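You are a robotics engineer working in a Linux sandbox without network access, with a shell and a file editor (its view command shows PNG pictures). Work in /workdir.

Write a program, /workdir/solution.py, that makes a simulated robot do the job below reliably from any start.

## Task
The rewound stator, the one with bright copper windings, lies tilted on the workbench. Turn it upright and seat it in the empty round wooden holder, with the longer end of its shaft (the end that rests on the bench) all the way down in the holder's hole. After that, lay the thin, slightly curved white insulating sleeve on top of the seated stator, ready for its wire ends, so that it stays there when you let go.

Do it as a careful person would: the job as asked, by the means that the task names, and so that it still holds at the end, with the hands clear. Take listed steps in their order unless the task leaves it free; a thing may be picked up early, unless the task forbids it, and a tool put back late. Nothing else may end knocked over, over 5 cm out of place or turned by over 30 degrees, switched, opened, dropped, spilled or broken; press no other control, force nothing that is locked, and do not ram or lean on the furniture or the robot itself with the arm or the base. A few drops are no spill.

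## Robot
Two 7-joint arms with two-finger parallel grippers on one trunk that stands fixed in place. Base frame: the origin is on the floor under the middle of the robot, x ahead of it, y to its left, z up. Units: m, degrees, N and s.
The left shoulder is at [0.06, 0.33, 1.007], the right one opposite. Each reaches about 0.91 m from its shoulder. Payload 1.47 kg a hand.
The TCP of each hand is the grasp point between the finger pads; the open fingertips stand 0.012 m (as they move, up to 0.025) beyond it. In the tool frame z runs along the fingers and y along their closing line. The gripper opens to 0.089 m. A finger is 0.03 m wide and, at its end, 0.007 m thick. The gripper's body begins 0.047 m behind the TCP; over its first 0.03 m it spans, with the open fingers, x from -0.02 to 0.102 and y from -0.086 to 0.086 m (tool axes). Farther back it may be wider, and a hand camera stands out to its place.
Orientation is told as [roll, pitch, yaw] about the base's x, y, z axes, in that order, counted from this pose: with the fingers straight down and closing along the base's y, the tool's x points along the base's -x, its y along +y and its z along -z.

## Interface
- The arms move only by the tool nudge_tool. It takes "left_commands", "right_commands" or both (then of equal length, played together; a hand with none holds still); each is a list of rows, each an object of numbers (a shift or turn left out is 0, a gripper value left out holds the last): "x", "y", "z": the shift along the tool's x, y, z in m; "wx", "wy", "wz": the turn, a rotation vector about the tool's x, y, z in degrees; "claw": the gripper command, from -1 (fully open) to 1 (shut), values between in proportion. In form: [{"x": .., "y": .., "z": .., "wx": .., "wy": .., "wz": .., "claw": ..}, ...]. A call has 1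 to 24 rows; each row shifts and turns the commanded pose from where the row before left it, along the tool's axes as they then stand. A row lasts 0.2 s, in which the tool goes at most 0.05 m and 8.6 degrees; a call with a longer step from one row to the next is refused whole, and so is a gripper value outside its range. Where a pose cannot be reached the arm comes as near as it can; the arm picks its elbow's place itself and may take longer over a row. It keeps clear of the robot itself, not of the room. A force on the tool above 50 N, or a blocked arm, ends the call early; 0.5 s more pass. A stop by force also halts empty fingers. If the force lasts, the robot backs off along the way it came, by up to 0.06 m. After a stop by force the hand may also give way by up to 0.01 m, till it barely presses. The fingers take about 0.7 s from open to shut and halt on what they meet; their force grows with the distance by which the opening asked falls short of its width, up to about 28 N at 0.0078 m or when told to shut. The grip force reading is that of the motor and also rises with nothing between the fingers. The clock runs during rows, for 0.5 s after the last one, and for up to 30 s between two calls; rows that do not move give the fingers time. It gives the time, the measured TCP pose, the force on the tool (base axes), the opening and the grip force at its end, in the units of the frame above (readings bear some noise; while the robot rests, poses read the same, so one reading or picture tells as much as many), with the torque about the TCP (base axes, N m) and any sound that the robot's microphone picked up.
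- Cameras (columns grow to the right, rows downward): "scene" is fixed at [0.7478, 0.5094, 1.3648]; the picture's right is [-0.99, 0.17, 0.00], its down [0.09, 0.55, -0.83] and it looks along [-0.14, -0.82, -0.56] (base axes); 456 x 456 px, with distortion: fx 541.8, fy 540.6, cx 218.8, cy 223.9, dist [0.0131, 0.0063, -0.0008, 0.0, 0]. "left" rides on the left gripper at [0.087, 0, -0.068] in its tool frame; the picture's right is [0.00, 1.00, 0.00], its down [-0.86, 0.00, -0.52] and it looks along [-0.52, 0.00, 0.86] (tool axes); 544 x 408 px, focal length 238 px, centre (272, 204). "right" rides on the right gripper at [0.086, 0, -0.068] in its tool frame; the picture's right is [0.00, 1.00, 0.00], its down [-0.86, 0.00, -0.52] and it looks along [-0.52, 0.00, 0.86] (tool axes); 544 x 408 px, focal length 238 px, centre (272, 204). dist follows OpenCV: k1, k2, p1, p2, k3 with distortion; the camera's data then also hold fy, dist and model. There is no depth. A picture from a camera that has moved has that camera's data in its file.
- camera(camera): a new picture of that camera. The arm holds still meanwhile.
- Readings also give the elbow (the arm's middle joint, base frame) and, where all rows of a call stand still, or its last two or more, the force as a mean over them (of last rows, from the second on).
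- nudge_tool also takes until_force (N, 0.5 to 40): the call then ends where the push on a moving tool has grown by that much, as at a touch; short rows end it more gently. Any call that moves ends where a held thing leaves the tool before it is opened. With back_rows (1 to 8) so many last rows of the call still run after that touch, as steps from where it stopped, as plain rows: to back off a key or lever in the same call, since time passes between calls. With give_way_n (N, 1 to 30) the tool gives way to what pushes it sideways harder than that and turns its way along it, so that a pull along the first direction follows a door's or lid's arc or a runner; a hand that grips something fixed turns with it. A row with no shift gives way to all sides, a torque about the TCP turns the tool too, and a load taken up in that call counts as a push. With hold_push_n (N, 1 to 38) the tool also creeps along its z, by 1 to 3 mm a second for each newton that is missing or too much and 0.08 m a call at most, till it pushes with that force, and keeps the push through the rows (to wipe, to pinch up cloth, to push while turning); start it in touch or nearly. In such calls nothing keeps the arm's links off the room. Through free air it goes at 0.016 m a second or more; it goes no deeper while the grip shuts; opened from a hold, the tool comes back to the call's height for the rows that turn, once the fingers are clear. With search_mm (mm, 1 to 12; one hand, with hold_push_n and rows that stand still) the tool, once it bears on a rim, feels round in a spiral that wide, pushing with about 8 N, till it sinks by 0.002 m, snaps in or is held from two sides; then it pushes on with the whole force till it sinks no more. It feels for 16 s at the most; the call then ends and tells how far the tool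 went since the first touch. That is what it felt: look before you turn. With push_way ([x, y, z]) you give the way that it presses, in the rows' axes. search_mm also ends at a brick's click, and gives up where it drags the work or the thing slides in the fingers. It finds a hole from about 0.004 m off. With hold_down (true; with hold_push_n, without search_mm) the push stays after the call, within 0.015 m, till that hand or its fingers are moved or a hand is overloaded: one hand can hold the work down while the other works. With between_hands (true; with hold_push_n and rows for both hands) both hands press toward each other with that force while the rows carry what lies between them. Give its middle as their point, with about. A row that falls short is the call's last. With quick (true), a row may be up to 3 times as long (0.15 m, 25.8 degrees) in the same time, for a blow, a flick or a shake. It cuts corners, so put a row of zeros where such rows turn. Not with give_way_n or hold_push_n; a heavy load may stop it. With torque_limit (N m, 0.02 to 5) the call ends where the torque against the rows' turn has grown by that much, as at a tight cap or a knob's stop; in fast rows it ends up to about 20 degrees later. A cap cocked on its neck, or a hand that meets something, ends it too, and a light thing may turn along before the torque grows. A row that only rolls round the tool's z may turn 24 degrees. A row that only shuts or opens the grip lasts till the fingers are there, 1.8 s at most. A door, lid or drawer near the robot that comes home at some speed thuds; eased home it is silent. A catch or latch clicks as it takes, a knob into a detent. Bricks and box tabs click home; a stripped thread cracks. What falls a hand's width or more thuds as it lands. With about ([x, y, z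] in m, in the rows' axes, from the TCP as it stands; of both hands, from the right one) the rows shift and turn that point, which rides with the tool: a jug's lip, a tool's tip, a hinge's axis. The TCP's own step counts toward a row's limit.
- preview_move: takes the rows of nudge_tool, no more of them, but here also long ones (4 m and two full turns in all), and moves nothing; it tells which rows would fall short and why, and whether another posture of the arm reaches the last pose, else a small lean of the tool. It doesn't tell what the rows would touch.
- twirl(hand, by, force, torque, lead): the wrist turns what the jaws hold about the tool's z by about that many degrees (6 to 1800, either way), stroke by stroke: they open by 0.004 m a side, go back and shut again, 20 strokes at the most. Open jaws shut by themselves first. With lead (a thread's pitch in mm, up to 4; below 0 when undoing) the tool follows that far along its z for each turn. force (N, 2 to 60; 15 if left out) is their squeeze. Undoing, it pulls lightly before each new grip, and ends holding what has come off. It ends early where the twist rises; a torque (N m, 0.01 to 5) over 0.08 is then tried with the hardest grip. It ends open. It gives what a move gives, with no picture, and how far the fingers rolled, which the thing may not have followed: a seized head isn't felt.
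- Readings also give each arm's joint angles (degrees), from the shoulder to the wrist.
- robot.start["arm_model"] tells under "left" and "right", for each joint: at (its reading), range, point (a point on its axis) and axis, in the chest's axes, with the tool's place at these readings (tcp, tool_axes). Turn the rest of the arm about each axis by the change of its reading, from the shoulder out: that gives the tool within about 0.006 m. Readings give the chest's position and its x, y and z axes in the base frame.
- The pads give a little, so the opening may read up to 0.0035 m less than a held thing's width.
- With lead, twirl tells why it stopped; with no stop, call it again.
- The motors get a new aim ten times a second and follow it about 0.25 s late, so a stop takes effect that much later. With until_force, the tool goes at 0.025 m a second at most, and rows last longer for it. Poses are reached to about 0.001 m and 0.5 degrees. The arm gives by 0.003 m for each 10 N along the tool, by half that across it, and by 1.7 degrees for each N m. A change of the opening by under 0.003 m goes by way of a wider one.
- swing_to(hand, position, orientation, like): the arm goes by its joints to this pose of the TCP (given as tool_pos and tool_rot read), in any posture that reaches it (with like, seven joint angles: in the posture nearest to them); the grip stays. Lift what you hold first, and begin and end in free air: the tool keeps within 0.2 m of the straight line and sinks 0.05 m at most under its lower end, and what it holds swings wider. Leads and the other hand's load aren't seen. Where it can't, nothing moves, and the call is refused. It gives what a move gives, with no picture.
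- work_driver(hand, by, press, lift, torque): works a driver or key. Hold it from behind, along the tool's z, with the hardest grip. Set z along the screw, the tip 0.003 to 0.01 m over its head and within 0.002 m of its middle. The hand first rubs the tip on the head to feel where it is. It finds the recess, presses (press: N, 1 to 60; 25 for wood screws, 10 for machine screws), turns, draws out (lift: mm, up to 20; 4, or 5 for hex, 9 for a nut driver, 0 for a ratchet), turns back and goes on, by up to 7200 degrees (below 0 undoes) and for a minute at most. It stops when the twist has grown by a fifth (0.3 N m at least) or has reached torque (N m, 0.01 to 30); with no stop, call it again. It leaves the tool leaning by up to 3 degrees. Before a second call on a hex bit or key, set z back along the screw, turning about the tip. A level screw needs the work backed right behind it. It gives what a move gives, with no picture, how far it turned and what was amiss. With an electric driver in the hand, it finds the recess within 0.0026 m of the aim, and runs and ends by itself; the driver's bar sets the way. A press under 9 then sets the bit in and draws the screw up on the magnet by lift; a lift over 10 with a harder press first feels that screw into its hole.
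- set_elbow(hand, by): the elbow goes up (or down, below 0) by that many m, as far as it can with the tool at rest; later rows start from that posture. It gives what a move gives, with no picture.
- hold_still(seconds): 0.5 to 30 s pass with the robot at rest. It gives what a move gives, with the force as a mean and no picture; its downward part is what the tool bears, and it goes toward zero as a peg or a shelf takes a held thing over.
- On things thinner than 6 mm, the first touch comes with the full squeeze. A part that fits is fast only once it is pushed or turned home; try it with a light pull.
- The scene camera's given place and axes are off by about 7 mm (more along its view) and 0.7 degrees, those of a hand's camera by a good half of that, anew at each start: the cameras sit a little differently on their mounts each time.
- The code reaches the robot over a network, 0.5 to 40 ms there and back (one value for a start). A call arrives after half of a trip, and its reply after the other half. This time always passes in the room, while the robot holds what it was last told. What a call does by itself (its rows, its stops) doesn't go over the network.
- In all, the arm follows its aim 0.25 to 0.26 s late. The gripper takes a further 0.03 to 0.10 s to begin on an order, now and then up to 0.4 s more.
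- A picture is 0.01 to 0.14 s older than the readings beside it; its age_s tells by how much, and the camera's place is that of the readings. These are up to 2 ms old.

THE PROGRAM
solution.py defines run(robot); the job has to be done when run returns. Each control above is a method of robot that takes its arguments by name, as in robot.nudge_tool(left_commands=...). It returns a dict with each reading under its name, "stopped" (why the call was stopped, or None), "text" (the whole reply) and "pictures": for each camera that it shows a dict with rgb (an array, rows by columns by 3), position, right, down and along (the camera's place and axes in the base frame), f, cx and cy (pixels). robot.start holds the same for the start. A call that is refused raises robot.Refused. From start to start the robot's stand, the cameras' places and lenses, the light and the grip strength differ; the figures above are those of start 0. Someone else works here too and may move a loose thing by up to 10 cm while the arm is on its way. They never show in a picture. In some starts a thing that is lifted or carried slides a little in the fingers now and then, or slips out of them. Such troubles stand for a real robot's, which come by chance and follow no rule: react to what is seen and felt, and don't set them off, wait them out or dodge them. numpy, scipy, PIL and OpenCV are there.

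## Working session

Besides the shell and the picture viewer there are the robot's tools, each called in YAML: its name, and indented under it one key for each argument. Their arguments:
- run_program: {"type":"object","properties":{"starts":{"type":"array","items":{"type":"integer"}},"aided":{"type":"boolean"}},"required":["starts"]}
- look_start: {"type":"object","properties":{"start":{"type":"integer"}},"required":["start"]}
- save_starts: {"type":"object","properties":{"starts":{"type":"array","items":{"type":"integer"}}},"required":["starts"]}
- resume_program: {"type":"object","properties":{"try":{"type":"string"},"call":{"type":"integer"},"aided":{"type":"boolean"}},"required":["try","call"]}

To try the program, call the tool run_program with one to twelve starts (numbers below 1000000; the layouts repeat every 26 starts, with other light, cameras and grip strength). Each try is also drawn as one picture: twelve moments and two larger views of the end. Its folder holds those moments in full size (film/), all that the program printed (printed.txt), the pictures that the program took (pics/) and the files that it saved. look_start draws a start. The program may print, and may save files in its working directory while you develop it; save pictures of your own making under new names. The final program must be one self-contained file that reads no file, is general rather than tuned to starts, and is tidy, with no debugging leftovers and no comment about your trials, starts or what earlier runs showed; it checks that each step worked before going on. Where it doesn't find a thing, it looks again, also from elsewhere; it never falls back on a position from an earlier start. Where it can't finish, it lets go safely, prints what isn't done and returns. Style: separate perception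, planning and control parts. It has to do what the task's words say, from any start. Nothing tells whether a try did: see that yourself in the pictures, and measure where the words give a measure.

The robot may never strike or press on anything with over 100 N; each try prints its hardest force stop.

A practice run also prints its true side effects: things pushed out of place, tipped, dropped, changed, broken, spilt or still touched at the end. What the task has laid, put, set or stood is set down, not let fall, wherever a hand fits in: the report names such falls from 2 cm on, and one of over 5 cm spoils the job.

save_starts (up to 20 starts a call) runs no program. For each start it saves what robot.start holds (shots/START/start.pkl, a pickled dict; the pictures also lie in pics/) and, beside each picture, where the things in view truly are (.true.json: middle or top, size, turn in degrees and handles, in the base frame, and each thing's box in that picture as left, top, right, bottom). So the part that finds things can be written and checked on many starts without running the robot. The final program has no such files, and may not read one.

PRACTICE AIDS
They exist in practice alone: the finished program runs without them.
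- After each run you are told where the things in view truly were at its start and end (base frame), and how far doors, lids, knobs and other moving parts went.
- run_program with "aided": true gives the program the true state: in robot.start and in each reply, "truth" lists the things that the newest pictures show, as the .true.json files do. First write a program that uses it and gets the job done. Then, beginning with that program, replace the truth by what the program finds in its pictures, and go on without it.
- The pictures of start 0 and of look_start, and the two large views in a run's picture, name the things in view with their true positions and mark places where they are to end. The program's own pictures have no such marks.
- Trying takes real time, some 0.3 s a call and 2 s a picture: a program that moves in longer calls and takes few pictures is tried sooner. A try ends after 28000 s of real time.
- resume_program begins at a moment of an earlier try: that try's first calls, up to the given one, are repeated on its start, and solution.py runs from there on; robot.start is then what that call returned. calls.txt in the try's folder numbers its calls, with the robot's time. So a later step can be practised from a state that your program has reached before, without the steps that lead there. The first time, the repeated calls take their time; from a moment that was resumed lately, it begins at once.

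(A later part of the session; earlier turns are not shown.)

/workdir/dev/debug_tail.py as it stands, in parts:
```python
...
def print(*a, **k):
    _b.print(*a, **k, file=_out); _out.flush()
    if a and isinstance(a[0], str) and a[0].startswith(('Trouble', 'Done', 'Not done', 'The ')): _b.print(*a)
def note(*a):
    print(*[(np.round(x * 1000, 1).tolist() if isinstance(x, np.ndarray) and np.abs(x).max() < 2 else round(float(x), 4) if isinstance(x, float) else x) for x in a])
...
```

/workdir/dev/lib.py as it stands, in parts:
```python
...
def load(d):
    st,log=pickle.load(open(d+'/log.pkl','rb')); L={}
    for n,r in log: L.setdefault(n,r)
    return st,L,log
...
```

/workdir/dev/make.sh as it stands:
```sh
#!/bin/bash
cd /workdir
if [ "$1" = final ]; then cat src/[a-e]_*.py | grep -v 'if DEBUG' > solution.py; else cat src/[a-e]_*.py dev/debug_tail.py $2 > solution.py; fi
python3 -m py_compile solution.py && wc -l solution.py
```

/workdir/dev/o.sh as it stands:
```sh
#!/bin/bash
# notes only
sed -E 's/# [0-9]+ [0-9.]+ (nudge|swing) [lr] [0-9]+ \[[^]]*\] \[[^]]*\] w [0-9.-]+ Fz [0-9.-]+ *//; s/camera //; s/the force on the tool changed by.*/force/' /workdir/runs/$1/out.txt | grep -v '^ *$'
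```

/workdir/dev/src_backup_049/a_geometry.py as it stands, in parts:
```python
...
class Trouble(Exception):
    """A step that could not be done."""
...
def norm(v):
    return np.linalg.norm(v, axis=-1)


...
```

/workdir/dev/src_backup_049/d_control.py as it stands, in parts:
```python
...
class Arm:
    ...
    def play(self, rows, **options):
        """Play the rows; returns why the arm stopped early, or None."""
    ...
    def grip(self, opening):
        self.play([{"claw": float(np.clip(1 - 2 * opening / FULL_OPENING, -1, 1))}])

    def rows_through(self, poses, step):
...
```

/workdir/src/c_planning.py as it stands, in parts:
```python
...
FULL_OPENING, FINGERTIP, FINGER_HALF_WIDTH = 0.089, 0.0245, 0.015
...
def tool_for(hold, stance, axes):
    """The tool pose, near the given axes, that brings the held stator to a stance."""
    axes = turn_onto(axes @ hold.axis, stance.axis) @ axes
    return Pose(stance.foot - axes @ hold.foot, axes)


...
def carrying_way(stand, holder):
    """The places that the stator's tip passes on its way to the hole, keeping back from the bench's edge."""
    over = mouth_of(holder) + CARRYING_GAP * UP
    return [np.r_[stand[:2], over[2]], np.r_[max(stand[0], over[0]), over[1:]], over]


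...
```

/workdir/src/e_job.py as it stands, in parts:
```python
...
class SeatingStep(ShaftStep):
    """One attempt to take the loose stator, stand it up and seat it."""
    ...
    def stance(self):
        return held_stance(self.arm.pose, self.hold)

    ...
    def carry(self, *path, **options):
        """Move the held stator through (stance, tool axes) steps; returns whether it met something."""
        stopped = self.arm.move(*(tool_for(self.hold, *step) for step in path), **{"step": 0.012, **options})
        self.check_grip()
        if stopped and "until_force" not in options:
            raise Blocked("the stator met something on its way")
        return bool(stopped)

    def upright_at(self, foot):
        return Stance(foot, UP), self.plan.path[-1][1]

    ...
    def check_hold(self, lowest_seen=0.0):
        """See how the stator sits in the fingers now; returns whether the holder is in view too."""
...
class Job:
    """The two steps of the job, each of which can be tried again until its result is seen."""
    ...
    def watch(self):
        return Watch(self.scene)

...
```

```bash
cd /workdir; dev/o.sh 050_start130 | cut -c1-200; for s in 128 129 131 132 133 134 135; do echo == $s; dev/o.sh 050_start$s | grep -a -E "^(.*peck|.*Trouble|.*bottom)" | cut -c1-160; done
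```

```text
# 6 left 
# 10 left 
# 16 right 
# 20 right 
# 24 right fits [(0, 38), (0, 39), (56, 63), (90, 43), (137, 47), (26, 36), (58, 59), (57, 59)] way [(56, 79), (124, 62)] 
# 28 right 
# 33 right 
# 38 right fits [(0, 37), (0, 33), (56, 70), (90, 44), (137, 47), (20, 33), (57, 66), (67, 51)] way [(56, 87), (127, 69)] stator [769.4, -284.9, 799.3] 7.8626 55.9 
holder 0.6 holderfit 0.71 
# 43 right 
# 48 right holder 0.69 holderfit 0.72 holder [775.8, -161.4, 759.8] level 0.7615
# 55 left holderfit 0.71 offset [0.7, -2.5, 0.0]
# 59 right still 0.71 1.9 
# 66 left holderfit 0.71 watch [775.8, -161.4, 759.8] [0.3, -0.2, 0.0]
held 0.56 0.44 hold [-114.2, 0.0, 42.5] [961.9, 0.0, -273.3] tip [26.3, -121.6, 8.7] axis [35.1, 17.3, 999.2]
# 69 left holderfit 0.66 watch [775.8, -161.4, 759.8] [0.3, 0.3, 0.0]
held 0.54 0.4 hold [-114.5, -0.0, 43.8] [959.3, -0.0, -282.4] tip [1.2, -0.7, 67.4] axis [-7.0, -1.2, 1000.0]
# 72 left holderfit 0.62 watch [775.8, -161.4, 759.8] [0.2, 0.1, 0.0]
held 0.53 0.42 hold [-114.9, 0.0, 44.3] [959.1, -0.0, -283.2] tip [1.2, 0.5, 56.0] axis [-4.8, 0.3, 1000.0]
# 75 left holderfit 0.61 watch [775.8, -161.4, 759.8] [0.1, 0.2, 0.0]
held 0.51 0.4 hold [-114.5, -0.0, 43.7] [959.9, 0.0, -280.4] tip [-0.2, -0.9, 56.3] axis [-0.3, 1.5, 1000.0]
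# 78 left holderfit 0.6 watch [775.8, -161.4, 759.8] [0.2, 0.3, 0.0]
held 0.52 0.42 hold [-114.6, -0.0, 44.3] [958.0, 0.0, -286.6] tip [-0.0, 1.2, 55.6] axis [0.1, -8.0, 1000.0]
# 81 left holderfit 0.62 watch [775.8, -161.4, 759.8] [0.2, 0.1, 0.0]
held 0.51 0.41 hold [-114.2, -0.0, 43.9] [959.3, -0.0, -282.3] tip [-0.7, -0.7, 56.8] axis [4.6, 2.9, 1000.0]
# 84 left holderfit 0.62 watch [775.8, -161.4, 759.8] [0.3, 0.3, 0.0]
held 0.53 0.42 hold [-117.3, 0.0, 44.4] [960.9, 0.0, -276.9] tip [-0.6, -0.8, 52.9] axis [9.7, 4.9, 999.9]
stopped in row 16 (right hand): force
bottom True -0.0011
# 98 right 
# 102 right seated 0.42 0.46 stands [0.4, 1.7, 0.0]
# 108 left under 0.64 0.7 gap -1.8 [0.54, 0.53, 0.39, 0.36, 0.34] sleeve [0.56, 0.4, 0.3, 0.43] 
# 115 right 
# 120 right sleeve [0.66, 0.49, 0.47, 0.56] 
# 125 right sleeve 0.58 sleeve [738.5, -53.4, 764.0] seen [0.5, 3.3, 0.0] pitch 12 over -0.0 open 0.022 bank 8.0
stopped in row 10 (right hand): force
stopped in row 6 (right hand): force
pinch [-0.7, 0.6, 1.6] 0.0017
lay at -75.9694 [12.0, -7.0] [0, 3, 0, 0, 0, 0, 0, 63, 34, 50, 0, 0, 14, 3, 2, 0, 0, 0]
# 135 right seated 0.39 0.45 before laying [1.5, -1.6, 0.0]
stopped in row 10 (right hand): force
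laid [0.1, -0.8, 4.5] 0.0017
# 146 right 
# 150 right seated 0.4 0.46 stands [0.7, -3.0, 0.0]
sleeve 0.69 sleeve on top [2.8, -26.4, -1.7]
Done: the stator is seated and the sleeve lies on top of it.
== 128
bottom True 0.0013
== 129
bottom True 0.001
== 131
bottom True 0.0011
== 132
bottom True 0.0014
== 133
bottom True 0.001
== 134
bottom True -0.002
== 135
bottom True 0.0007
```

```bash
cd /workdir; cat > dev/x_drop.py <<'EOF'

import time as _t
_rng = np.random.default_rng(int(_t.time() * 1000) % 2 ** 31); _drops = [0]
_real = SeatingStep.bring_over_hole
ATTEMPTS = 12
def _dropping(self):
    if _drops[0] >= 2: return _real(self)
    _drops[0] += 1
    self.carry(*self.plan.path[1:]); self.check_hold()
    poses = [tool_for(self.hold, *self.upright_at(f)) for f in carrying_way(self.plan.path[-1][0].foot, self.watch.holder)]
    rows = self.arm.rows_through(poses, 0.012)
    k = int(_rng.integers(0, 12))
    rows = rows[:k + 2]; rows[k]['claw'] = 1 - 2 * 0.0122 / FULL_OPENING
    self.arm.play(rows); self.arm.play([{}] * 3)
    note('DROP at row', k, 'tip', self.stance.foot - self.watch.holder.foot)
    self.arm.grip(0.0); raise Trouble('dropped on purpose')
SeatingStep.bring_over_hole = _dropping
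Job.lay_sleeve = lambda self: None
EOF
dev/make.sh x dev/x_drop.py; for s in 128 129 130 131 132 133 134 135; do dev/o.sh 050_start$s | grep -a -c "^held"; done
```

```text
1762 solution.py
5
4
7
4
3
5
5
4
```

run_program:
  starts: [0,1,2,3,4,5,6,7]
  aided: true

```text
start 0: the program ran to its end; ended at 372 s after 234 calls; force stops 0; side effects: none; picture: runs/051_start0/film.png
truly, at the start (base frame, m): rewound stator middle [0.768, -0.284, 0.799], turned 98.0 degrees; right stator holder hole top [0.775, -0.16, 0.766], turned -90.0 degrees; curved glass sleeve middle [0.739, -0.051, 0.762]; slot paper middle [0.762, 0.101, 0.76], turned -2.0 degrees; paper press lever middle [0.806, 0.1, 0.813], turned to -0.0 degrees (shut 0.0, open 31.0); slot paper middle [0.791, 0.008, 0.76], turned -122.0 degrees; taped mixer shell middle [0.78, 0.251, 0.805], turned -90.0 degrees; slot paper middle [0.822, 0.044, 0.76], turned -102.0 degrees; slot paper press middle [0.841, 0.107, 0.793], turned -90.0 degrees; slot paper middle [0.826, 0.039, 0.761], turned -102.0 degrees; red wire stripper middle [0.809, 0.17, 0.765], turned -142.0 degrees; wooden stator holder middle [0.775, -0.16, 0.785], turned -90.0 degrees; red wire stripper handle middle [0.83, 0.159, 0.764], turned to 0.0 degrees (shut 10.0, open -14.0)
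truly, at the end (base frame, m): rewound stator middle [0.777, -0.158, 0.827], turned -174.0 degrees; right stator holder hole top [0.776, -0.158, 0.766], turned -90.0 degrees; curved glass sleeve middle [0.739, -0.051, 0.762]; green screwdriver middle [0.789, -0.428, 0.768], turned 43.0 degrees; combination pliers middle [0.788, -0.475, 0.768], turned -98.0 degrees
truly, parts that move: paper press lever turns from 0 (shut) to 31 (open) degrees: -0 at the start, -0 to -0 on the way, -0 at the end; red wire stripper handle turns from 10 (shut) to -14 (open) degrees: 0 at the start, 0 to 0 on the way, 0 at the end; cream motor shaft turns from 0 (shut) to 360 (open) degrees: -0 at the start, -0 to -0 on the way, -0 at the end; grey motor shaft turns from 0 (shut) to 360 (open) degrees: 0.1 at the start, 0.1 to 0.1 on the way, 0.1 at the end; fan stand spindle turns from 0 (shut) to 360 (open) degrees: -0 at the start, -0 to -0 on the way, -0 at the end; combination pliers handle turns from -1 (shut) to 28 (open) degrees: -0 at the start, -0 to -0 on the way, -0 at the end; speed switch stem turns from 0 (shut) to 135 (open) degrees: 0 at the start, 0 to 0 on the way, 0 at the end
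Trouble: dropped on purpose.
Trouble: dropped on purpose.
Done: the stator is seated and the sleeve lies on top of it.

start 1: the program ran to its end; ended at 495 s after 318 calls; force stops 0; side effects: none; picture: runs/051_start1/film.png
truly, at the start (base frame, m): rewound stator middle [0.768, -0.234, 0.799], turned 98.0 degrees; right stator holder hole top [0.775, -0.11, 0.766], turned -90.0 degrees; curved glass sleeve middle [0.739, -0.001, 0.762]; slot paper middle [0.762, 0.151, 0.76], turned -2.0 degrees; paper press lever middle [0.806, 0.15, 0.813], turned to -0.0 degrees (shut 0.0, open 31.0); slot paper middle [0.791, 0.058, 0.76], turned -122.0 degrees
truly, at the end (base frame, m): rewound stator middle [0.777, -0.107, 0.827], turned -156.0 degrees; right stator holder hole top [0.775, -0.106, 0.766], turned -90.0 degrees; curved glass sleeve middle [0.739, -0.001, 0.762]; taped mixer shell middle [0.78, 0.301, 0.805], turned -90.0 degrees; green screwdriver middle [0.789, -0.378, 0.768], turned 43.0 degrees; combination pliers middle [0.788, -0.425, 0.768], turned -98.0 degrees; combination pliers handle middle [0.801, -0.451, 0.768], turned to -0.0 degrees (shut -1.0, open 28.0)
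truly, parts that move: paper press lever turns from 0 (shut) to 31 (open) degrees: -0 at the start, -0 to -0 on the way, -0 at the end; combination pliers handle turns from -1 (shut) to 28 (open) degrees: -0 at the start, -0 to -0 on the way, -0 at the end; red wire stripper handle turns from 10 (shut) to -14 (open) degrees: 0 at the start, 0 to 0 on the way, 0 at the end; grey motor shaft turns from 0 (shut) to 360 (open) degrees: 0.1 at the start, 0.1 to 0.1 on the way, 0.1 at the end; fan stand spindle turns from 0 (shut) to 360 (open) degrees: -0 at the start, -0 to -0 on the way, -0 at the end; speed switch stem turns from 0 (shut) to 135 (open) degrees: 0 at the start, 0 to 0 on the way, 0 at the end
Trouble: dropped on purpose.
Trouble: dropped on purpose.
Trouble: the stator slipped out of the fingers.
Done: the stator is seated and the sleeve lies on top of it.

start 2: the program ran to its end; ended at 328 s after 207 calls; force stops 0; side effects: none; picture: runs/051_start2/film.png
truly, at the start (base frame, m): rewound stator middle [0.718, -0.234, 0.799], turned 98.0 degrees; right stator holder hole top [0.725, -0.11, 0.766], turned -90.0 degrees; curved glass sleeve middle [0.689, -0.001, 0.762]; paper press lever middle [0.756, 0.15, 0.813], turned to -0.0 degrees (shut 0.0, open 31.0); slot paper middle [0.712, 0.151, 0.76], turned -2.0 degrees; green screwdriver middle [0.739, -0.378, 0.768], turned 43.0 degrees; slot paper middle [0.741, 0.058, 0.76], turned -122.0 degrees; combination pliers middle [0.738, -0.425, 0.768], turned -98.0 degrees; wooden stator holder middle [0.725, -0.11, 0.785], turned -90.0 degrees; slot paper middle [0.772, 0.094, 0.76], turned -102.0 degrees; slot paper middle [0.776, 0.089, 0.761], turned -102.0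 degrees; slot paper press middle [0.791, 0.157, 0.793], turned -90.0 degrees; taped mixer shell middle [0.73, 0.301, 0.805], turned -90.0 degrees; combination pliers handle middle [0.751, -0.451, 0.768], turned to -0.0 degrees (shut -1.0, open 28.0); steel screw middle [0.784, -0.026, 0.762], turned 154.0 degrees; small rubber foot middle [0.791, -0.021, 0.764], turned -90.0 degrees
truly, at the end (base frame, m): rewound stator middle [0.725, -0.11, 0.827], turned 96.0 degrees; right stator holder hole top [0.725, -0.11, 0.766], turned -90.0 degrees; curved glass sleeve middle [0.689, -0.001, 0.762]; taped mixer shell middle [0.73, 0.301, 0.805], turned -90.0 degrees; green screwdriver middle [0.739, -0.378, 0.768], turned 43.0 degrees; combination pliers middle [0.738, -0.425, 0.768], turned -98.0 degrees; combination pliers handle middle [0.751, -0.451, 0.768], turned to -0.0 degrees (shut -1.0, open 28.0); paper press lever middle [0.756, 0.15, 0.813], turned to -0.0 degrees (shut 0.0, open 31.0); red wire stripper middle [0.759, 0.22, 0.765], turned -142.0 degrees; red screwdriver middle [0.822, -0.398, 0.773], turned 55.0 degrees; slot paper middle [0.712, 0.151, 0.76], turned -2.0 degrees; red wire stripper handle middle [0.78, 0.209, 0.764], turned to 0.0 degrees (shut 10.0, open -14.0)
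truly, parts that move: paper press lever turns from 0 (shut) to 31 (open) degrees: -0 at the start, -0 to -0 on the way, -0 at the end; combination pliers handle turns from -1 (shut) to 28 (open) degrees: -0 at the start, -0 to -0 on the way, -0 at the end; red wire stripper handle turns from 10 (shut) to -14 (open) degrees: 0 at the start, 0 to 0 on the way, 0 at the end; grey motor shaft turns from 0 (shut) to 360 (open) degrees: 0.1 at the start, 0.1 to 0.1 on the way, 0.1 at the end; fan stand spindle turns from 0 (shut) to 360 (open) degrees: -0 at the start, -0 to -0 on the way, -0 at the end; speed switch stem turns from 0 (shut) to 135 (open) degrees: 0 at the start, 0 to 0 on the way, 0 at the end
Trouble: dropped on purpose.
Trouble: dropped on purpose.
Done: the stator is seated and the sleeve lies on top of it.

start 3: the program ran to its end; ended at 383 s after 254 calls; force stops 0; side effects: none; picture: runs/051_start3/film.png
truly, at the start (base frame, m): rewound stator middle [0.768, -0.284, 0.799], turned 98.0 degrees; right stator holder hole top [0.775, -0.16, 0.766], turned -90.0 degrees; curved glass sleeve middle [0.739, -0.051, 0.762]
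truly, at the end (base frame, m): rewound stator middle [0.774, -0.162, 0.827], turned 126.0 degrees; right stator holder hole top [0.775, -0.161, 0.766], turned -90.0 degrees; curved glass sleeve middle [0.739, -0.051, 0.762]; taped mixer shell middle [0.78, 0.251, 0.805], turned -90.0 degrees; green screwdriver middle [0.789, -0.428, 0.768], turned 43.0 degrees; combination pliers middle [0.788, -0.475, 0.768], turned -98.0 degrees
truly, parts that move: paper press lever turns from 0 (shut) to 31 (open) degrees: -0 at the start, -0 to -0 on the way, -0 at the end; red wire stripper handle turns from 10 (shut) to -14 (open) degrees: 0 at the start, 0 to 0 on the way, 0 at the end; grey motor shaft turns from 0 (shut) to 360 (open) degrees: 0.1 at the start, 0.1 to 0.1 on the way, 0.1 at the end; cream motor shaft turns from 0 (shut) to 360 (open) degrees: -0 at the start, -0 to -0 on the way, -0 at the end; fan stand spindle turns from 0 (shut) to 360 (open) degrees: -0 at the start, -0 to -0 on the way, -0 at the end; green long-nose pliers handle turns from 2 (shut) to -22 (open) degrees: -0 at the start, -0 to -0 on the way, -0 at the end; combination pliers handle turns from -1 (shut) to 28 (open) degrees: -0 at the start, -0 to -0 on the way, -0 at the end; speed switch stem turns from 0 (shut) to 135 (open) degrees: 0 at the start, 0 to 0 on the way, 0 at the end
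Trouble: dropped on purpose.
Trouble: dropped on purpose.
Done: the stator is seated and the sleeve lies on top of it.

start 4: the program ran to its end; ended at 1508 s after 871 calls; force stops 0; side effects: stator on the floor; picture: runs/051_start4/film.png
truly, at the start (base frame, m): rewound stator middle [0.768, -0.234, 0.799], turned 98.0 degrees; right stator holder hole top [0.775, -0.11, 0.766], turned -90.0 degrees; curved glass sleeve middle [0.739, 0.0, 0.762]
truly, at the end (base frame, m): rewound stator middle [-0.291, -0.421, 0.039], turned 113.0 degrees; right stator holder hole top [0.775, -0.11, 0.766], turned -90.0 degrees; curved glass sleeve middle [0.739, 0.0, 0.762]; taped mixer shell middle [0.78, 0.301, 0.805], turned -90.0 degrees; green screwdriver middle [0.789, -0.378, 0.768], turned 43.0 degrees; combination pliers middle [0.788, -0.425, 0.768], turned -98.0 degrees; combination pliers handle middle [0.801, -0.45, 0.768], turned to -0.0 degrees (shut -1.0, open 28.0)
truly, parts that move: combination pliers handle turns from -1 (shut) to 28 (open) degrees: -0 at the start, -0 to -0 on the way, -0 at the end; paper press lever turns from 0 (shut) to 31 (open) degrees: -0 at the start, -0 to -0 on the way, -0 at the end; red wire stripper handle turns from 10 (shut) to -14 (open) degrees: 0 at the start, 0 to 0 on the way, 0 at the end; grey motor shaft turns from 0 (shut) to 360 (open) degrees: 0.1 at the start, 0.1 to 0.1 on the way, 0.1 at the end; fan stand spindle turns from 0 (shut) to 360 (open) degrees: -0 at the start, -0 to -0 on the way, -0 at the end; speed switch stem turns from 0 (shut) to 135 (open) degrees: 0 at the start, 0 to 0 on the way, 0 at the end; green long-nose pliers handle turns from 2 (shut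) to -22 (open) degrees: -0 at the start, -0 to -0 on the way, -0 at the end; cream motor shaft turns from 0 (shut) to 360 (open) degrees: -0 at the start, -0 to -0 on the way, -0 at the end
Trouble: dropped on purpose.
Trouble: dropped on purpose.
Trouble: the stator is nowhere to be seen.
Trouble: the stator is nowhere to be seen.
Trouble: the stator is nowhere to be seen.
Trouble: the stator is nowhere to be seen.
Trouble: the stator is nowhere to be seen.
Trouble: the stator is nowhere to be seen.
Trouble: the stator is nowhere to be seen.
Trouble: the stator is nowhere to be seen.
Trouble: the stator is nowhere to be seen.
Trouble: the stator is nowhere to be seen.
Not done: the stator is not seated, and the sleeve is not laid on it.

start 5: the program ran to its end; ended at 458 s after 311 calls; force stops 0; side effects: none; picture: runs/051_start5/film.png
truly, at the start (base frame, m): rewound stator middle [0.718, -0.234, 0.799], turned 98.0 degrees; right stator holder hole top [0.725, -0.11, 0.766], turned -90.0 degrees; curved glass sleeve middle [0.689, -0.001, 0.762]
truly, at the end (base frame, m): rewound stator middle [0.725, -0.11, 0.827], turned 170.0 degrees; right stator holder hole top [0.725, -0.11, 0.766], turned -90.0 degrees; curved glass sleeve middle [0.689, -0.001, 0.762]; taped mixer shell middle [0.73, 0.301, 0.805], turned -90.0 degrees; green screwdriver middle [0.739, -0.378, 0.768], turned 43.0 degrees; combination pliers middle [0.738, -0.425, 0.768], turned -98.0 degrees; combination pliers handle middle [0.751, -0.451, 0.768], turned to -0.0 degrees (shut -1.0, open 28.0); paper press lever middle [0.756, 0.15, 0.813], turned to -0.0 degrees (shut 0.0, open 31.0); red screwdriver middle [0.823, -0.398, 0.773], turned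 54.0 degrees; red wire stripper middle [0.759, 0.22, 0.765], turned -142.0 degrees; slot paper middle [0.712, 0.151, 0.76], turned -2.0 degrees
truly, parts that move: combination pliers handle turns from -1 (shut) to 28 (open) degrees: -0 at the start, -0 to -0 on the way, -0 at the end; paper press lever turns from 0 (shut) to 31 (open) degrees: -0 at the start, -0 to -0 on the way, -0 at the end; red wire stripper handle turns from 10 (shut) to -14 (open) degrees: 0 at the start, 0 to 0 on the way, 0 at the end; grey motor shaft turns from 0 (shut) to 360 (open) degrees: 0.1 at the start, 0.1 to 0.1 on the way, 0.1 at the end; cream motor shaft turns from 0 (shut) to 360 (open) degrees: -0 at the start, -0 to -0 on the way, -0 at the end; green long-nose pliers handle turns from 2 (shut) to -22 (open) degrees: -0 at the start, -0 to -0 on the way, -0 at the end; fan stand spindle turns from 0 (shut) to 360 (open) degrees: -0 at the start, -0 to -0 on the way, -0 at the end; speed switch stem turns from 0 (shut) to 135 (open) degrees: 0 at the start, 0 to 0 on the way, 0 at the end
Trouble: dropped on purpose.
Trouble: dropped on purpose.
Trouble: the stator slipped out of the fingers.
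Done: the stator is seated and the sleeve lies on top of it.

start 6: the program ran to its end; ended at 597 s after 400 calls; force stops 0; side effects: none; picture: runs/051_start6/film.png
truly, at the start (base frame, m): rewound stator middle [0.768, -0.284, 0.799], turned 98.0 degrees; right stator holder hole top [0.775, -0.16, 0.766], turned -90.0 degrees; curved glass sleeve middle [0.739, -0.051, 0.762]
truly, at the end (base frame, m): rewound stator middle [0.767, -0.139, 0.827], turned 131.0 degrees; right stator holder hole top [0.766, -0.139, 0.766], turned -91.0 degrees; curved glass sleeve middle [0.739, -0.051, 0.762]; taped mixer shell middle [0.78, 0.251, 0.805], turned -90.0 degrees; green screwdriver middle [0.789, -0.428, 0.768], turned 43.0 degrees; combination pliers middle [0.788, -0.475, 0.768], turned -98.0 degrees
truly, parts that move: paper press lever turns from 0 (shut) to 31 (open) degrees: -0 at the start, -0 to -0 on the way, -0 at the end; red wire stripper handle turns from 10 (shut) to -14 (open) degrees: 0 at the start, 0 to 0 on the way, 0 at the end; grey motor shaft turns from 0 (shut) to 360 (open) degrees: 0.1 at the start, 0.1 to 0.1 on the way, 0.1 at the end; cream motor shaft turns from 0 (shut) to 360 (open) degrees: -0 at the start, -0 to -0 on the way, -0 at the end; fan stand spindle turns from 0 (shut) to 360 (open) degrees: -0 at the start, -0 to -0 on the way, -0 at the end; combination pliers handle turns from -1 (shut) to 28 (open) degrees: -0 at the start, -0 to -0 on the way, -0 at the end; speed switch stem turns from 0 (shut) to 135 (open) degrees: 0 at the start, 0 to 0 on the way, 0 at the end; green long-nose pliers handle turns from 2 (shut) to -22 (open) degrees: -0 at the start, -0 to -0 on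 the way, -0 at the end
Trouble: dropped on purpose.
Trouble: the stator slipped out of the fingers.
Trouble: the right hand fell short of its aim.
Trouble: the right hand fell short of its aim.
Trouble: the stator slipped out of the fingers.
Done: the stator is seated and the sleeve lies on top of it.

start 7: the program ran to its end; ended at 458 s after 295 calls; force stops 0; side effects: stator holder was pushed out of place; picture: runs/051_start7/film.png
truly, at the start (base frame, m): rewound stator middle [0.768, -0.234, 0.799], turned 98.0 degrees; right stator holder hole top [0.775, -0.11, 0.766], turned -90.0 degrees; curved glass sleeve middle [0.739, -0.001, 0.762]; slot paper middle [0.762, 0.151, 0.76], turned -2.0 degrees; paper press lever middle [0.806, 0.15, 0.813], turned to -0.0 degrees (shut 0.0, open 31.0); slot paper middle [0.791, 0.058, 0.76], turned -122.0 degrees; taped mixer shell middle [0.78, 0.301, 0.805], turned -90.0 degrees
truly, at the end (base frame, m): rewound stator middle [0.779, -0.058, 0.827], turned -25.0 degrees; right stator holder hole top [0.779, -0.058, 0.766], turned -80.0 degrees; curved glass sleeve middle [0.732, 0.012, 0.762]; green screwdriver middle [0.789, -0.378, 0.768], turned 43.0 degrees; combination pliers middle [0.788, -0.425, 0.768], turned -98.0 degrees; combination pliers handle middle [0.801, -0.451, 0.768], turned to -0.0 degrees (shut -1.0, open 28.0)
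truly, parts that move: paper press lever turns from 0 (shut) to 31 (open) degrees: -0 at the start, -0 to -0 on the way, -0 at the end; combination pliers handle turns from -1 (shut) to 28 (open) degrees: -0 at the start, -0 to -0 on the way, -0 at the end; red wire stripper handle turns from 10 (shut) to -14 (open) degrees: 0 at the start, 0 to 0 on the way, 0 at the end; grey motor shaft turns from 0 (shut) to 360 (open) degrees: 0.1 at the start, 0.1 to 0.1 on the way, 0.1 at the end; fan stand spindle turns from 0 (shut) to 360 (open) degrees: -0 at the start, -0 to -0 on the way, -0 at the end; speed switch stem turns from 0 (shut) to 135 (open) degrees: 0 at the start, 0 to 0 on the way, 0 at the end
Trouble: dropped on purpose.
Trouble: dropped on purpose.
Trouble: the stator slipped out of the fingers.
Done: the stator is seated and the sleeve lies on top of it.
```

```bash
cd /workdir; for s in 0 1 2 3 4 5 6 7; do echo == $s; dev/o.sh 051_start$s | grep -a -o -E "(DROP.*|stator \[.*|holder \[[^]]*\] level|Trouble.*|peck.*)" | cut -c1-190 | head -24; done
```

```text
== 0
stator [768.3, -282.8, 799.8] 7.9584 55.9 TRUE [0.768, -0.284, 0.799] yaw 98.0 tilt 56 err [0.3 1.2 0.8]
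holder [774.6, -159.4, 760.5] level
DROP at row 5 tip [27.8, -102.0, 68.2]
Trouble: dropped on purpose.
stator [805.6, -299.4, 799.4] -112.4498 55.9 TRUE [0.806, -0.301, 0.799] yaw 119.0 tilt 56 err [-0.4  1.6  0.4]
holder [774.8, -159.3, 760.0] level
DROP at row 11 tip [27.2, -33.0, 69.1]
Trouble: dropped on purpose.
stator [773.0, -235.7, 799.2] -153.3037 55.9 TRUE [0.773, -0.237, 0.799] yaw 179.0 tilt 56 err [-0.   1.3  0.2]
== 1
stator [768.3, -233.9, 800.3] 8.3995 55.9 TRUE [0.768, -0.234, 0.799] yaw 98.0 tilt 56 err [0.3 0.1 1.3]
holder [774.5, -110.2, 760.4] level
DROP at row 5 tip [27.2, -109.9, 68.6]
Trouble: dropped on purpose.
stator [804.1, -263.9, 800.8] -81.8881 55.9 TRUE [0.805, -0.264, 0.799] yaw 126.0 tilt 56 err [-0.9  0.1  1.8]
holder [774.7, -109.9, 760.3] level
DROP at row 9 tip [28.9, -57.7, 67.4]
Trouble: dropped on purpose.
stator [782.0, -230.9, 799.6] -107.4934 55.9 TRUE [0.782, -0.231, 0.799] yaw -166.0 tilt 56 err [0.  0.1 0.6]
holder [774.5, -110.2, 760.0] level
Trouble: the stator slipped out of the fingers.
stator [817.2, -170.6, 800.2] -1.3762 55.9 TRUE [0.817, -0.171, 0.799] yaw -154.0 tilt 56 err [0.2 0.4 1.2]
== 2
stator [718.2, -234.2, 799.9] 8.0458 55.9 TRUE [0.718, -0.234, 0.799] yaw 98.0 tilt 56 err [ 0.2 -0.2  0.9]
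holder [724.6, -110.8, 760.0] level
DROP at row 8 tip [27.6, -66.5, 68.6]
Trouble: dropped on purpose.
stator [751.4, -200.5, 798.8] -148.8915 55.9 TRUE [0.751, -0.2, 0.799] yaw 120.0 tilt 56 err [ 0.4 -0.5 -0.2]
DROP at row 2 tip [23.2, -121.8, 56.5]
Trouble: dropped on purpose.
stator [769.8, -209.7, 800.4] 48.1786 55.9 TRUE [0.77, -0.209, 0.799] yaw 121.0 tilt 56 err [-0.2 -0.7  1.4]
== 3
stator [768.8, -283.7, 799.7] 8.1519 55.9 TRUE [0.768, -0.284, 0.799] yaw 98.0 tilt 56 err [0.8 0.3 0.7]
holder [775.2, -160.3, 760.1] level
DROP at row 8 tip [26.9, -65.8, 68.2]
Trouble: dropped on purpose.
stator [803.8, -235.5, 819.5] 4.1467 0.1 TRUE [0.802, -0.235, 0.821] yaw 114.0 tilt 0 err [ 1.8 -0.5 -1.5]
DROP at row 3 tip [26.7, -123.4, 68.2]
Trouble: dropped on purpose.
stator [801.6, -279.5, 819.5] -5.1745 0.1 TRUE [0.8, -0.279, 0.821] yaw 111.0 tilt 0 err [ 1.6 -0.5 -1.5]
holder [775.2, -160.3, 759.4] level
== 4
stator [768.5, -233.6, 800.1] 7.8148 55.9 TRUE [0.768, -0.234, 0.799] yaw 98.0 tilt 56 err [0.5 0.4 1.1]
holder [775.0, -109.7, 760.0] level
DROP at row 0 tip [25.9, -123.8, 34.8]
Trouble: dropped on purpose.
stator [797.6, -234.7, 821.4] 1.2896 0.1 TRUE [0.798, -0.234, 0.821] yaw 115.0 tilt 0 err [-0.4 -0.7  0.4]
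holder [775.0, -109.6, 760.3] level
DROP at row 8 tip [29.0, -65.6, 69.1]
Trouble: dropped on purpose.
Trouble: the stator is nowhere to be seen.
Trouble: the stator is nowhere to be seen.
Trouble: the stator is nowhere to be seen.
Trouble: the stator is nowhere to be seen.
Trouble: the stator is nowhere to be seen.
Trouble: the stator is nowhere to be seen.
Trouble: the stator is nowhere to be seen.
Trouble: the stator is nowhere to be seen.
Trouble: the stator is nowhere to be seen.
Trouble: the stator is nowhere to be seen.
== 5
stator [719.0, -234.1, 799.5] 8.1207 55.9 TRUE [0.718, -0.234, 0.799] yaw 98.0 tilt 56 err [ 1.  -0.1  0.5]
holder [725.7, -110.8, 759.0] level
DROP at row 2 tip [28.4, -122.0, 56.9]
Trouble: dropped on purpose.
stator [751.7, -234.5, 820.1] 8.1688 0.1 TRUE [0.751, -0.234, 0.821] yaw 117.0 tilt 0 err [ 0.7 -0.5 -0.9]
holder [725.7, -110.7, 759.5] level
DROP at row 0 tip [29.1, -121.4, 34.1]
Trouble: dropped on purpose.
stator [757.5, -233.6, 818.9] 4.4507 0.1 TRUE [0.756, -0.233, 0.821] yaw 115.0 tilt 0 err [ 1.5 -0.6 -2.1]
holder [725.7, -110.8, 759.6] level
Trouble: the stator slipped out of the fingers.
stator [775.1, -265.7, 800.0] -53.8508 55.9 TRUE [0.774, -0.265, 0.799] yaw 110.0 tilt 56 err [ 1.1 -0.7  1. ]
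holder [725.7, -110.7, 759.8] level
peck failed [0.0, 0.0] 0.0011
== 6
stator [768.7, -283.8, 800.2] 8.0859 55.9 TRUE [0.768, -0.284, 0.799] yaw 98.0 tilt 56 err [0.7 0.2 1.2]
holder [774.9, -160.7, 760.4] level
DROP at row 8 tip [28.1, -65.8, 68.8]
Trouble: dropped on purpose.
stator [800.4, -272.8, 798.9] 146.8618 55.9 TRUE [0.8, -0.272, 0.799] yaw 96.0 tilt 56 err [ 0.4 -0.8 -0.1]
holder [775.1, -160.7, 759.9] level
Trouble: the stator slipped out of the fingers.
stator [837.6, -262.0, 800.0] 55.2359 55.9 TRUE [0.837, -0.262, 0.799] yaw 110.0 tilt 56 err [0.6 0.  1. ]
holder [765.8, -139.3, 760.9] level
Trouble: the right hand fell short of its aim.
stator [837.6, -261.8, 800.3] 55.2439 55.9 TRUE [0.837, -0.262, 0.799] yaw 110.0 tilt 56 err [0.6 0.2 1.3]
holder [766.1, -139.0, 760.0] level
Trouble: the right hand fell short of its aim.
stator [837.8, -261.9, 800.1] 55.1698 55.9 TRUE [0.837, -0.262, 0.799] yaw 110.0 tilt 56 err [0.8 0.1 1.1]
holder [766.0, -139.3, 760.0] level
Trouble: the stator slipped out of the fingers.
stator [834.0, -259.7, 800.2] 41.1427 55.9 TRUE [0.834, -0.259, 0.799] yaw 114.0 tilt 56 err [ 0.  -0.7  1.2]
holder [766.0, -139.4, 759.9] level
== 7
stator [768.5, -233.8, 799.3] 8.0847 55.9 TRUE [0.768, -0.234, 0.799] yaw 98.0 tilt 56 err [0.5 0.2 0.3]
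holder [774.9, -110.0, 759.8] level
DROP at row 11 tip [25.7, -32.4, 69.2]
Trouble: dropped on purpose.
stator [808.8, -200.8, 798.3] -126.077 55.9 TRUE [0.808, -0.202, 0.799] yaw 105.0 tilt 56 err [ 0.8  1.2 -0.7]
DROP at row 10 tip [27.9, -45.6, 68.7]
Trouble: dropped on purpose.
stator [756.6, -185.2, 798.4] -135.7807 55.9 TRUE [0.756, -0.186, 0.799] yaw -164.0 tilt 56 err [ 0.6  0.8 -0.6]
Trouble: the stator slipped out of the fingers.
stator [765.8, -170.9, 798.3] -119.8813 55.9 TRUE [0.765, -0.172, 0.799] yaw -136.0 tilt 56 err [ 0.8  1.1 -0.7]
```

```bash
cd /workdir; grep -a -n "" runs/051_start7/out.txt | sed -n '95,330p' | cut -c1-250 | grep -a -v "swing" | sed -E 's/\[[-0-9]+, [-0-9]+, [-0-9]+, [-0-9]+, [-0-9]+, [-0-9]+, [-0-9]+\]//' | grep -a -E "camera|Trouble|DROP|hold|force|stopped|left|bottom|peck" | cut -c1-200 | head -90
```

```text
98:# 108 camera right still 0.53 1.6 # 109 178.0 nudge r 1 [744, -239, 884]  w 0.0496 Fz 0.4 
105:# 116 camera left holderfit 0.7 watch [775.2, -109.0, 759.8] [0.0, 0.0, 0.0]
106:held 0.59 0.45 hold [-78.4, 0.0, 100.1] [636.2, -0.0, -771.6] tip [37.3, -118.4, 10.0] axis [-88.9, -44.2, 995.1]
109:DROP at row 10 tip [27.9, -45.6, 68.7]
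113:Trouble: dropped on purpose.
124:# 133 camera right seated 0.36 0.39 stands [-42.1, -88.2, 0.0]
130:# 139 camera left under 0.36 6.3 # 140 221.1 nudge l 2 [634, -69, 950]  w 0.0886 Fz -0.7 
137:# 147 camera right # 148 234.9 nudge r 3 [611, -240, 949]  w 0.0886 Fz -0.9 
141:# 152 camera right # 153 240.4 nudge r 2 [685, -228, 951]  w 0.0886 Fz -0.9 
145:# 157 camera right fits [(0, 41), (0, 38), (56, 74), (90, 48), (137, 56), (26, 36), (56, 69), (56, 69)] way [(56, 93), (142, 59)] # 158 254.7 nudge r 2 [752, -217, 951]  w 0.0886 Fz 0.0 
149:# 162 camera right # 163 262.1 nudge r 3 [562, -227, 948]  w 0.0886 Fz -0.5 
153:# 167 camera right # 168 267.6 nudge r 2 [633, -217, 948]  w 0.0886 Fz 0.3 
157:# 172 camera right fits [(0, 41), (0, 39), (56, 76), (90, 55), (137, 58), (24, 45), (55, 71), (56, 71)] way [(56, 85), (125, 77)] stator [756.6, -185.2, 798.4] -135.7807 55.9 TRUE [0.756, -0.186, 
167:# 183 camera right still 0.73 2.0 # 184 302.1 nudge r 1 [702, -218, 892]  w 0.0501 Fz -0.8 
174:# 191 313.7 nudge r 24 [763, -187, 888]  w 0.0001 Fz 0.6 stopped in row 15 (right hand): the held thing left the tool; the comm
177:Trouble: the stator slipped out of the fingers.
189:# 206 camera right seated 0.37 0.41 stands [-38.3, -90.5, 0.0]
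195:# 212 camera left under 0.34 6.0 # 213 339.4 nudge l 2 [639, -71, 948]  w 0.0886 Fz -0.1 
202:# 220 camera right # 221 350.9 nudge r 3 [557, -231, 950]  w 0.0889 Fz -0.2 
206:# 225 camera right # 226 356.3 nudge r 2 [632, -216, 948]  w 0.0889 Fz -0.6 
210:# 230 camera right fits [(0, 37), (0, 39), (56, 75), (90, 52), (137, 58), (12, 38), (58, 70), (58, 70)] way [(56, 84), (122, 76)] stator [765.8, -170.9, 798.3] -119.8813 55.9 TRUE [0.765, -0.172, 
220:# 241 camera right still 0.54 1.4 # 242 387.1 nudge r 1 [705, -216, 884]  w 0.05 Fz -0.1 
227:# 249 camera left holderfit 0.29 holder 0.55 holderfit 0.69 watch [779.5, -58.3, 759.8] [0.0, 0.0, 0.0]
228:held 0.58 0.46 hold [-86.7, -0.0, 90.7] [722.4, 0.0, -691.5] tip [-29.1, -68.9, 21.0] axis [23.4, 5.5, 999.7]
231:# 252 camera left holderfit 0.64 watch [779.5, -58.3, 759.8] [-0.1, -0.0, 0.0]
232:held 0.54 0.41 hold [-87.3, 0.0, 90.8] [727.9, 0.0, -685.6] tip [-0.2, 1.5, 69.3] axis [7.1, 6.0, 1000.0]
235:# 255 camera left holderfit 0.6 watch [779.5, -58.3, 759.8] [0.2, 0.1, 0.0]
236:held 0.55 0.42 hold [-87.2, 0.0, 91.0] [721.6, -0.0, -692.3] tip [1.0, 1.5, 56.6] axis [-7.6, -5.0, 1000.0]
239:# 258 camera left holderfit 0.61 watch [779.5, -58.3, 759.8] [0.1, 0.1, 0.0]
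240:held 0.54 0.42 hold [-86.8, 0.0, 91.2] [716.2, -0.0, -697.9] tip [1.0, -0.2, 56.1] axis [-13.1, -7.4, 999.9]
243:# 261 camera left holderfit 0.6 watch [779.5, -58.3, 759.8] [0.2, 0.1, 0.0]
244:held 0.56 0.42 hold [-86.9, 0.0, 91.2] [718.8, -0.0, -695.2] tip [-0.9, -0.3, 55.2] axis [5.1, 3.7, 1000.0]
247:# 264 camera left holderfit 0.61 watch [779.5, -58.3, 759.8] [-0.0, -0.0, 0.0]
248:held 0.54 0.42 hold [-88.0, -0.0, 92.5] [713.8, -0.0, -700.4] tip [0.2, -1.2, 54.3] axis [-1.4, 0.7, 1000.0]
251:# 267 camera left holderfit 0.62 watch [779.5, -58.3, 759.8] [0.1, 0.1, 0.0]
252:held 0.55 0.42 hold [-88.2, 0.0, 92.4] [716.7, -0.0, -697.4] tip [0.4, 0.1, 56.7] axis [0.8, 1.7, 1000.0]
254:# 269 428.3 nudge r 16 [775, -60, 892]  w 0.0121 Fz -5.5 stopped in row 16 (right hand): the force on the tool changed by as mu
255:bottom True -0.0011
269:# 284 camera right seated 0.45 0.49 stands [0.7, -0.5, 0.0]
275:# 290 camera left under 0.62 0.5 gap -1.7 [0.52, 0.51, 0.38, 0.38, 0.29] Done: the stator is seated and the sleeve lies on top of it.
```

View /workdir/runs/051_start7/film.png

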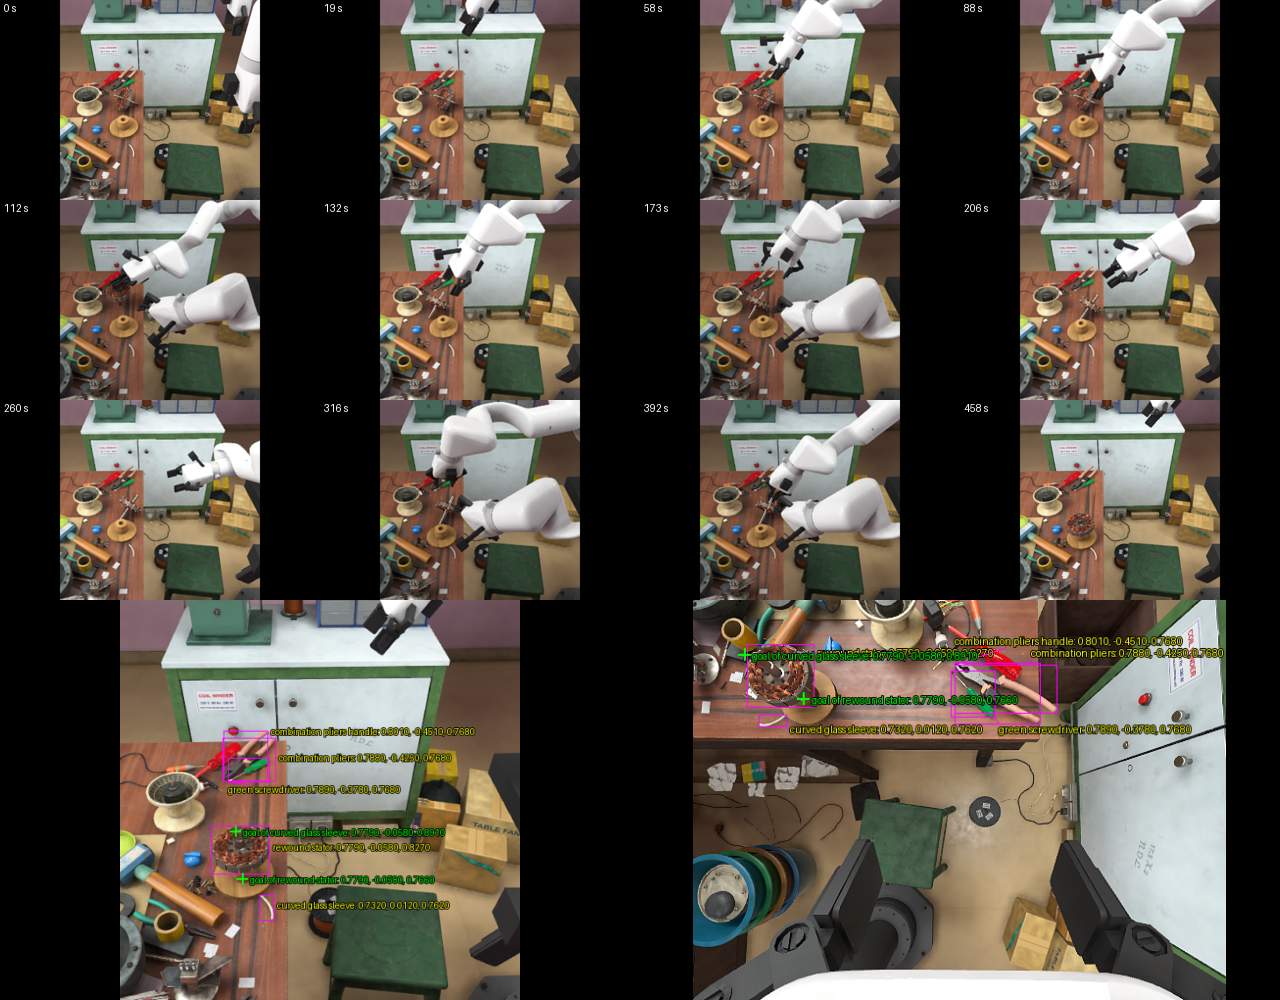

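```bash
cd /workdir; cat > dev/t50.py <<'EOF'
import pickle, sys, numpy as np
start, log = pickle.load(open(f'runs/{sys.argv[1]}/log.pkl','rb'))
last = {}
for i,(n,k,r) in enumerate(log,1):
    out=[]
    for t in r.get('truth') or []:
        if t['name'] in ('rewound stator','wooden stator holder','right stator holder hole'):
            c = t.get('centre') or t.get('top'); key=t['name']
            v=(tuple(c), t.get('tilt'), t.get('yaw'))
            if key not in last or np.linalg.norm(np.subtract(c,last[key][0]))>0.0025:
                last[key]=v; out.append(f"{key[:12]} {v}")
    if out: print(i,n,r.get('time_s'),r.get('right_tool_pos'),r.get('right_grip_width'),*out)
EOF
python3 dev/t50.py 051_start7; echo; python3 dev/t50.py 051_start6
```

```text
1 swing_to 3.5 [0.5199, -0.3603, 1.1003] 0.0889 rewound stat ((0.768, -0.234, 0.799), 56, 98.0) right stator ((0.775, -0.11, 0.766), None, -90.0)
7 swing_to 11.9 [0.5198, -0.3595, 1.0987] 0.0889 wooden stato ((0.775, -0.11, 0.785), 0, -90.0)
64 nudge_tool 112.0 [0.7962, -0.2348, 0.8909] 0.0114 rewound stat ((0.8, -0.233, 0.831), 2, 115.0)
67 nudge_tool 117.2 [0.7935, -0.1456, 0.9489] 0.0121 rewound stat ((0.804, -0.198, 0.799), 56, 108.0)
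68 nudge_tool 118.3 [0.7935, -0.1456, 0.9488] 0.0121 rewound stat ((0.802, -0.196, 0.799), 56, 110.0)
69 nudge_tool 119.2 [0.7935, -0.1456, 0.9489] 0.0001 rewound stat ((0.807, -0.201, 0.799), 56, 105.0)
70 nudge_tool 120.3 [0.7935, -0.1456, 0.9488] 0.0494 rewound stat ((0.805, -0.199, 0.799), 56, 108.0)
71 nudge_tool 121.8 [0.7951, -0.1465, 0.9935] 0.0494 rewound stat ((0.808, -0.202, 0.799), 56, 105.0)
113 nudge_tool 188.5 [0.8023, -0.2325, 0.8943] 0.0112 rewound stat ((0.806, -0.228, 0.828), 4, -177.0)
117 nudge_tool 195.2 [0.7999, -0.155, 0.9558] 0.0124 rewound stat ((0.755, -0.185, 0.799), 56, -162.0) right stator ((0.781, -0.091, 0.766), None, -79.0) wooden stato ((0.781, -0.091, 0.785), 0, -79.0)
191 nudge_tool 313.7 [0.7634, -0.1873, 0.8876] 0.0001 rewound stat ((0.764, -0.171, 0.799), 56, -133.0) right stator ((0.78, -0.064, 0.766), None, -78.0) wooden stato ((0.78, -0.064, 0.785), 0, -78.0)
246 nudge_tool 397.7 [0.7581, -0.1318, 0.9037] 0.0121 rewound stat ((0.757, -0.127, 0.838), 7, -45.0) right stator ((0.779, -0.058, 0.766), None, -80.0) wooden stato ((0.779, -0.058, 0.785), 0, -80.0)
247 nudge_tool 399.4 [0.7486, -0.1293, 0.9067] 0.0121 rewound stat ((0.752, -0.127, 0.841), 1, -25.0)
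250 nudge_tool 405.1 [0.7749, -0.0587, 0.9552] 0.0121 rewound stat ((0.78, -0.057, 0.89), 0, -25.0)
253 nudge_tool 408.2 [0.7747, -0.0596, 0.9424] 0.0121 rewound stat ((0.78, -0.057, 0.877), 1, -24.0)
268 nudge_tool 424.5 [0.7746, -0.0603, 0.9284] 0.0121 rewound stat ((0.779, -0.058, 0.863), 1, -25.0)
269 nudge_tool 428.3 [0.7754, -0.0599, 0.8924] 0.0121 rewound stat ((0.78, -0.058, 0.827), 0, -25.0)

1 swing_to 3.5 [0.5203, -0.3599, 1.1003] 0.089 rewound stat ((0.768, -0.284, 0.799), 56, 98.0) right stator ((0.775, -0.16, 0.766), None, -90.0)
7 swing_to 11.1 [0.5197, -0.3602, 1.0999] 0.089 wooden stato ((0.775, -0.16, 0.785), 0, -90.0)
65 nudge_tool 109.3 [0.796, -0.285, 0.8911] 0.0114 rewound stat ((0.801, -0.283, 0.83), 2, 111.0)
68 nudge_tool 113.7 [0.7944, -0.2299, 0.9488] 0.012 rewound stat ((0.799, -0.273, 0.799), 56, 95.0)
128 nudge_tool 198.6 [0.7981, -0.2748, 0.8971] 0.0 rewound stat ((0.837, -0.262, 0.799), 56, 110.0) right stator ((0.766, -0.139, 0.766), None, -91.0) wooden stato ((0.766, -0.139, 0.785), 0, -91.0)
305 nudge_tool 458.3 [0.7931, -0.2821, 0.8907] 0.0001 rewound stat ((0.834, -0.259, 0.799), 56, 114.0)
361 nudge_tool 543.8 [0.7891, -0.2847, 0.8927] 0.0111 rewound stat ((0.798, -0.281, 0.832), 4, 131.0)
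364 nudge_tool 550.3 [0.7592, -0.1424, 0.9487] 0.0111 rewound stat ((0.764, -0.14, 0.887), 0, 131.0)
367 nudge_tool 553.4 [0.7603, -0.1411, 0.9368] 0.0111 rewound stat ((0.766, -0.139, 0.875), 0, 131.0)
373 nudge_tool 560.9 [0.7596, -0.1428, 0.9228] 0.0111 rewound stat ((0.765, -0.14, 0.861), 0, 131.0)
374 nudge_tool 564.5 [0.7614, -0.1419, 0.8886] 0.0111 rewound stat ((0.767, -0.14, 0.827), 0, 131.0)
```

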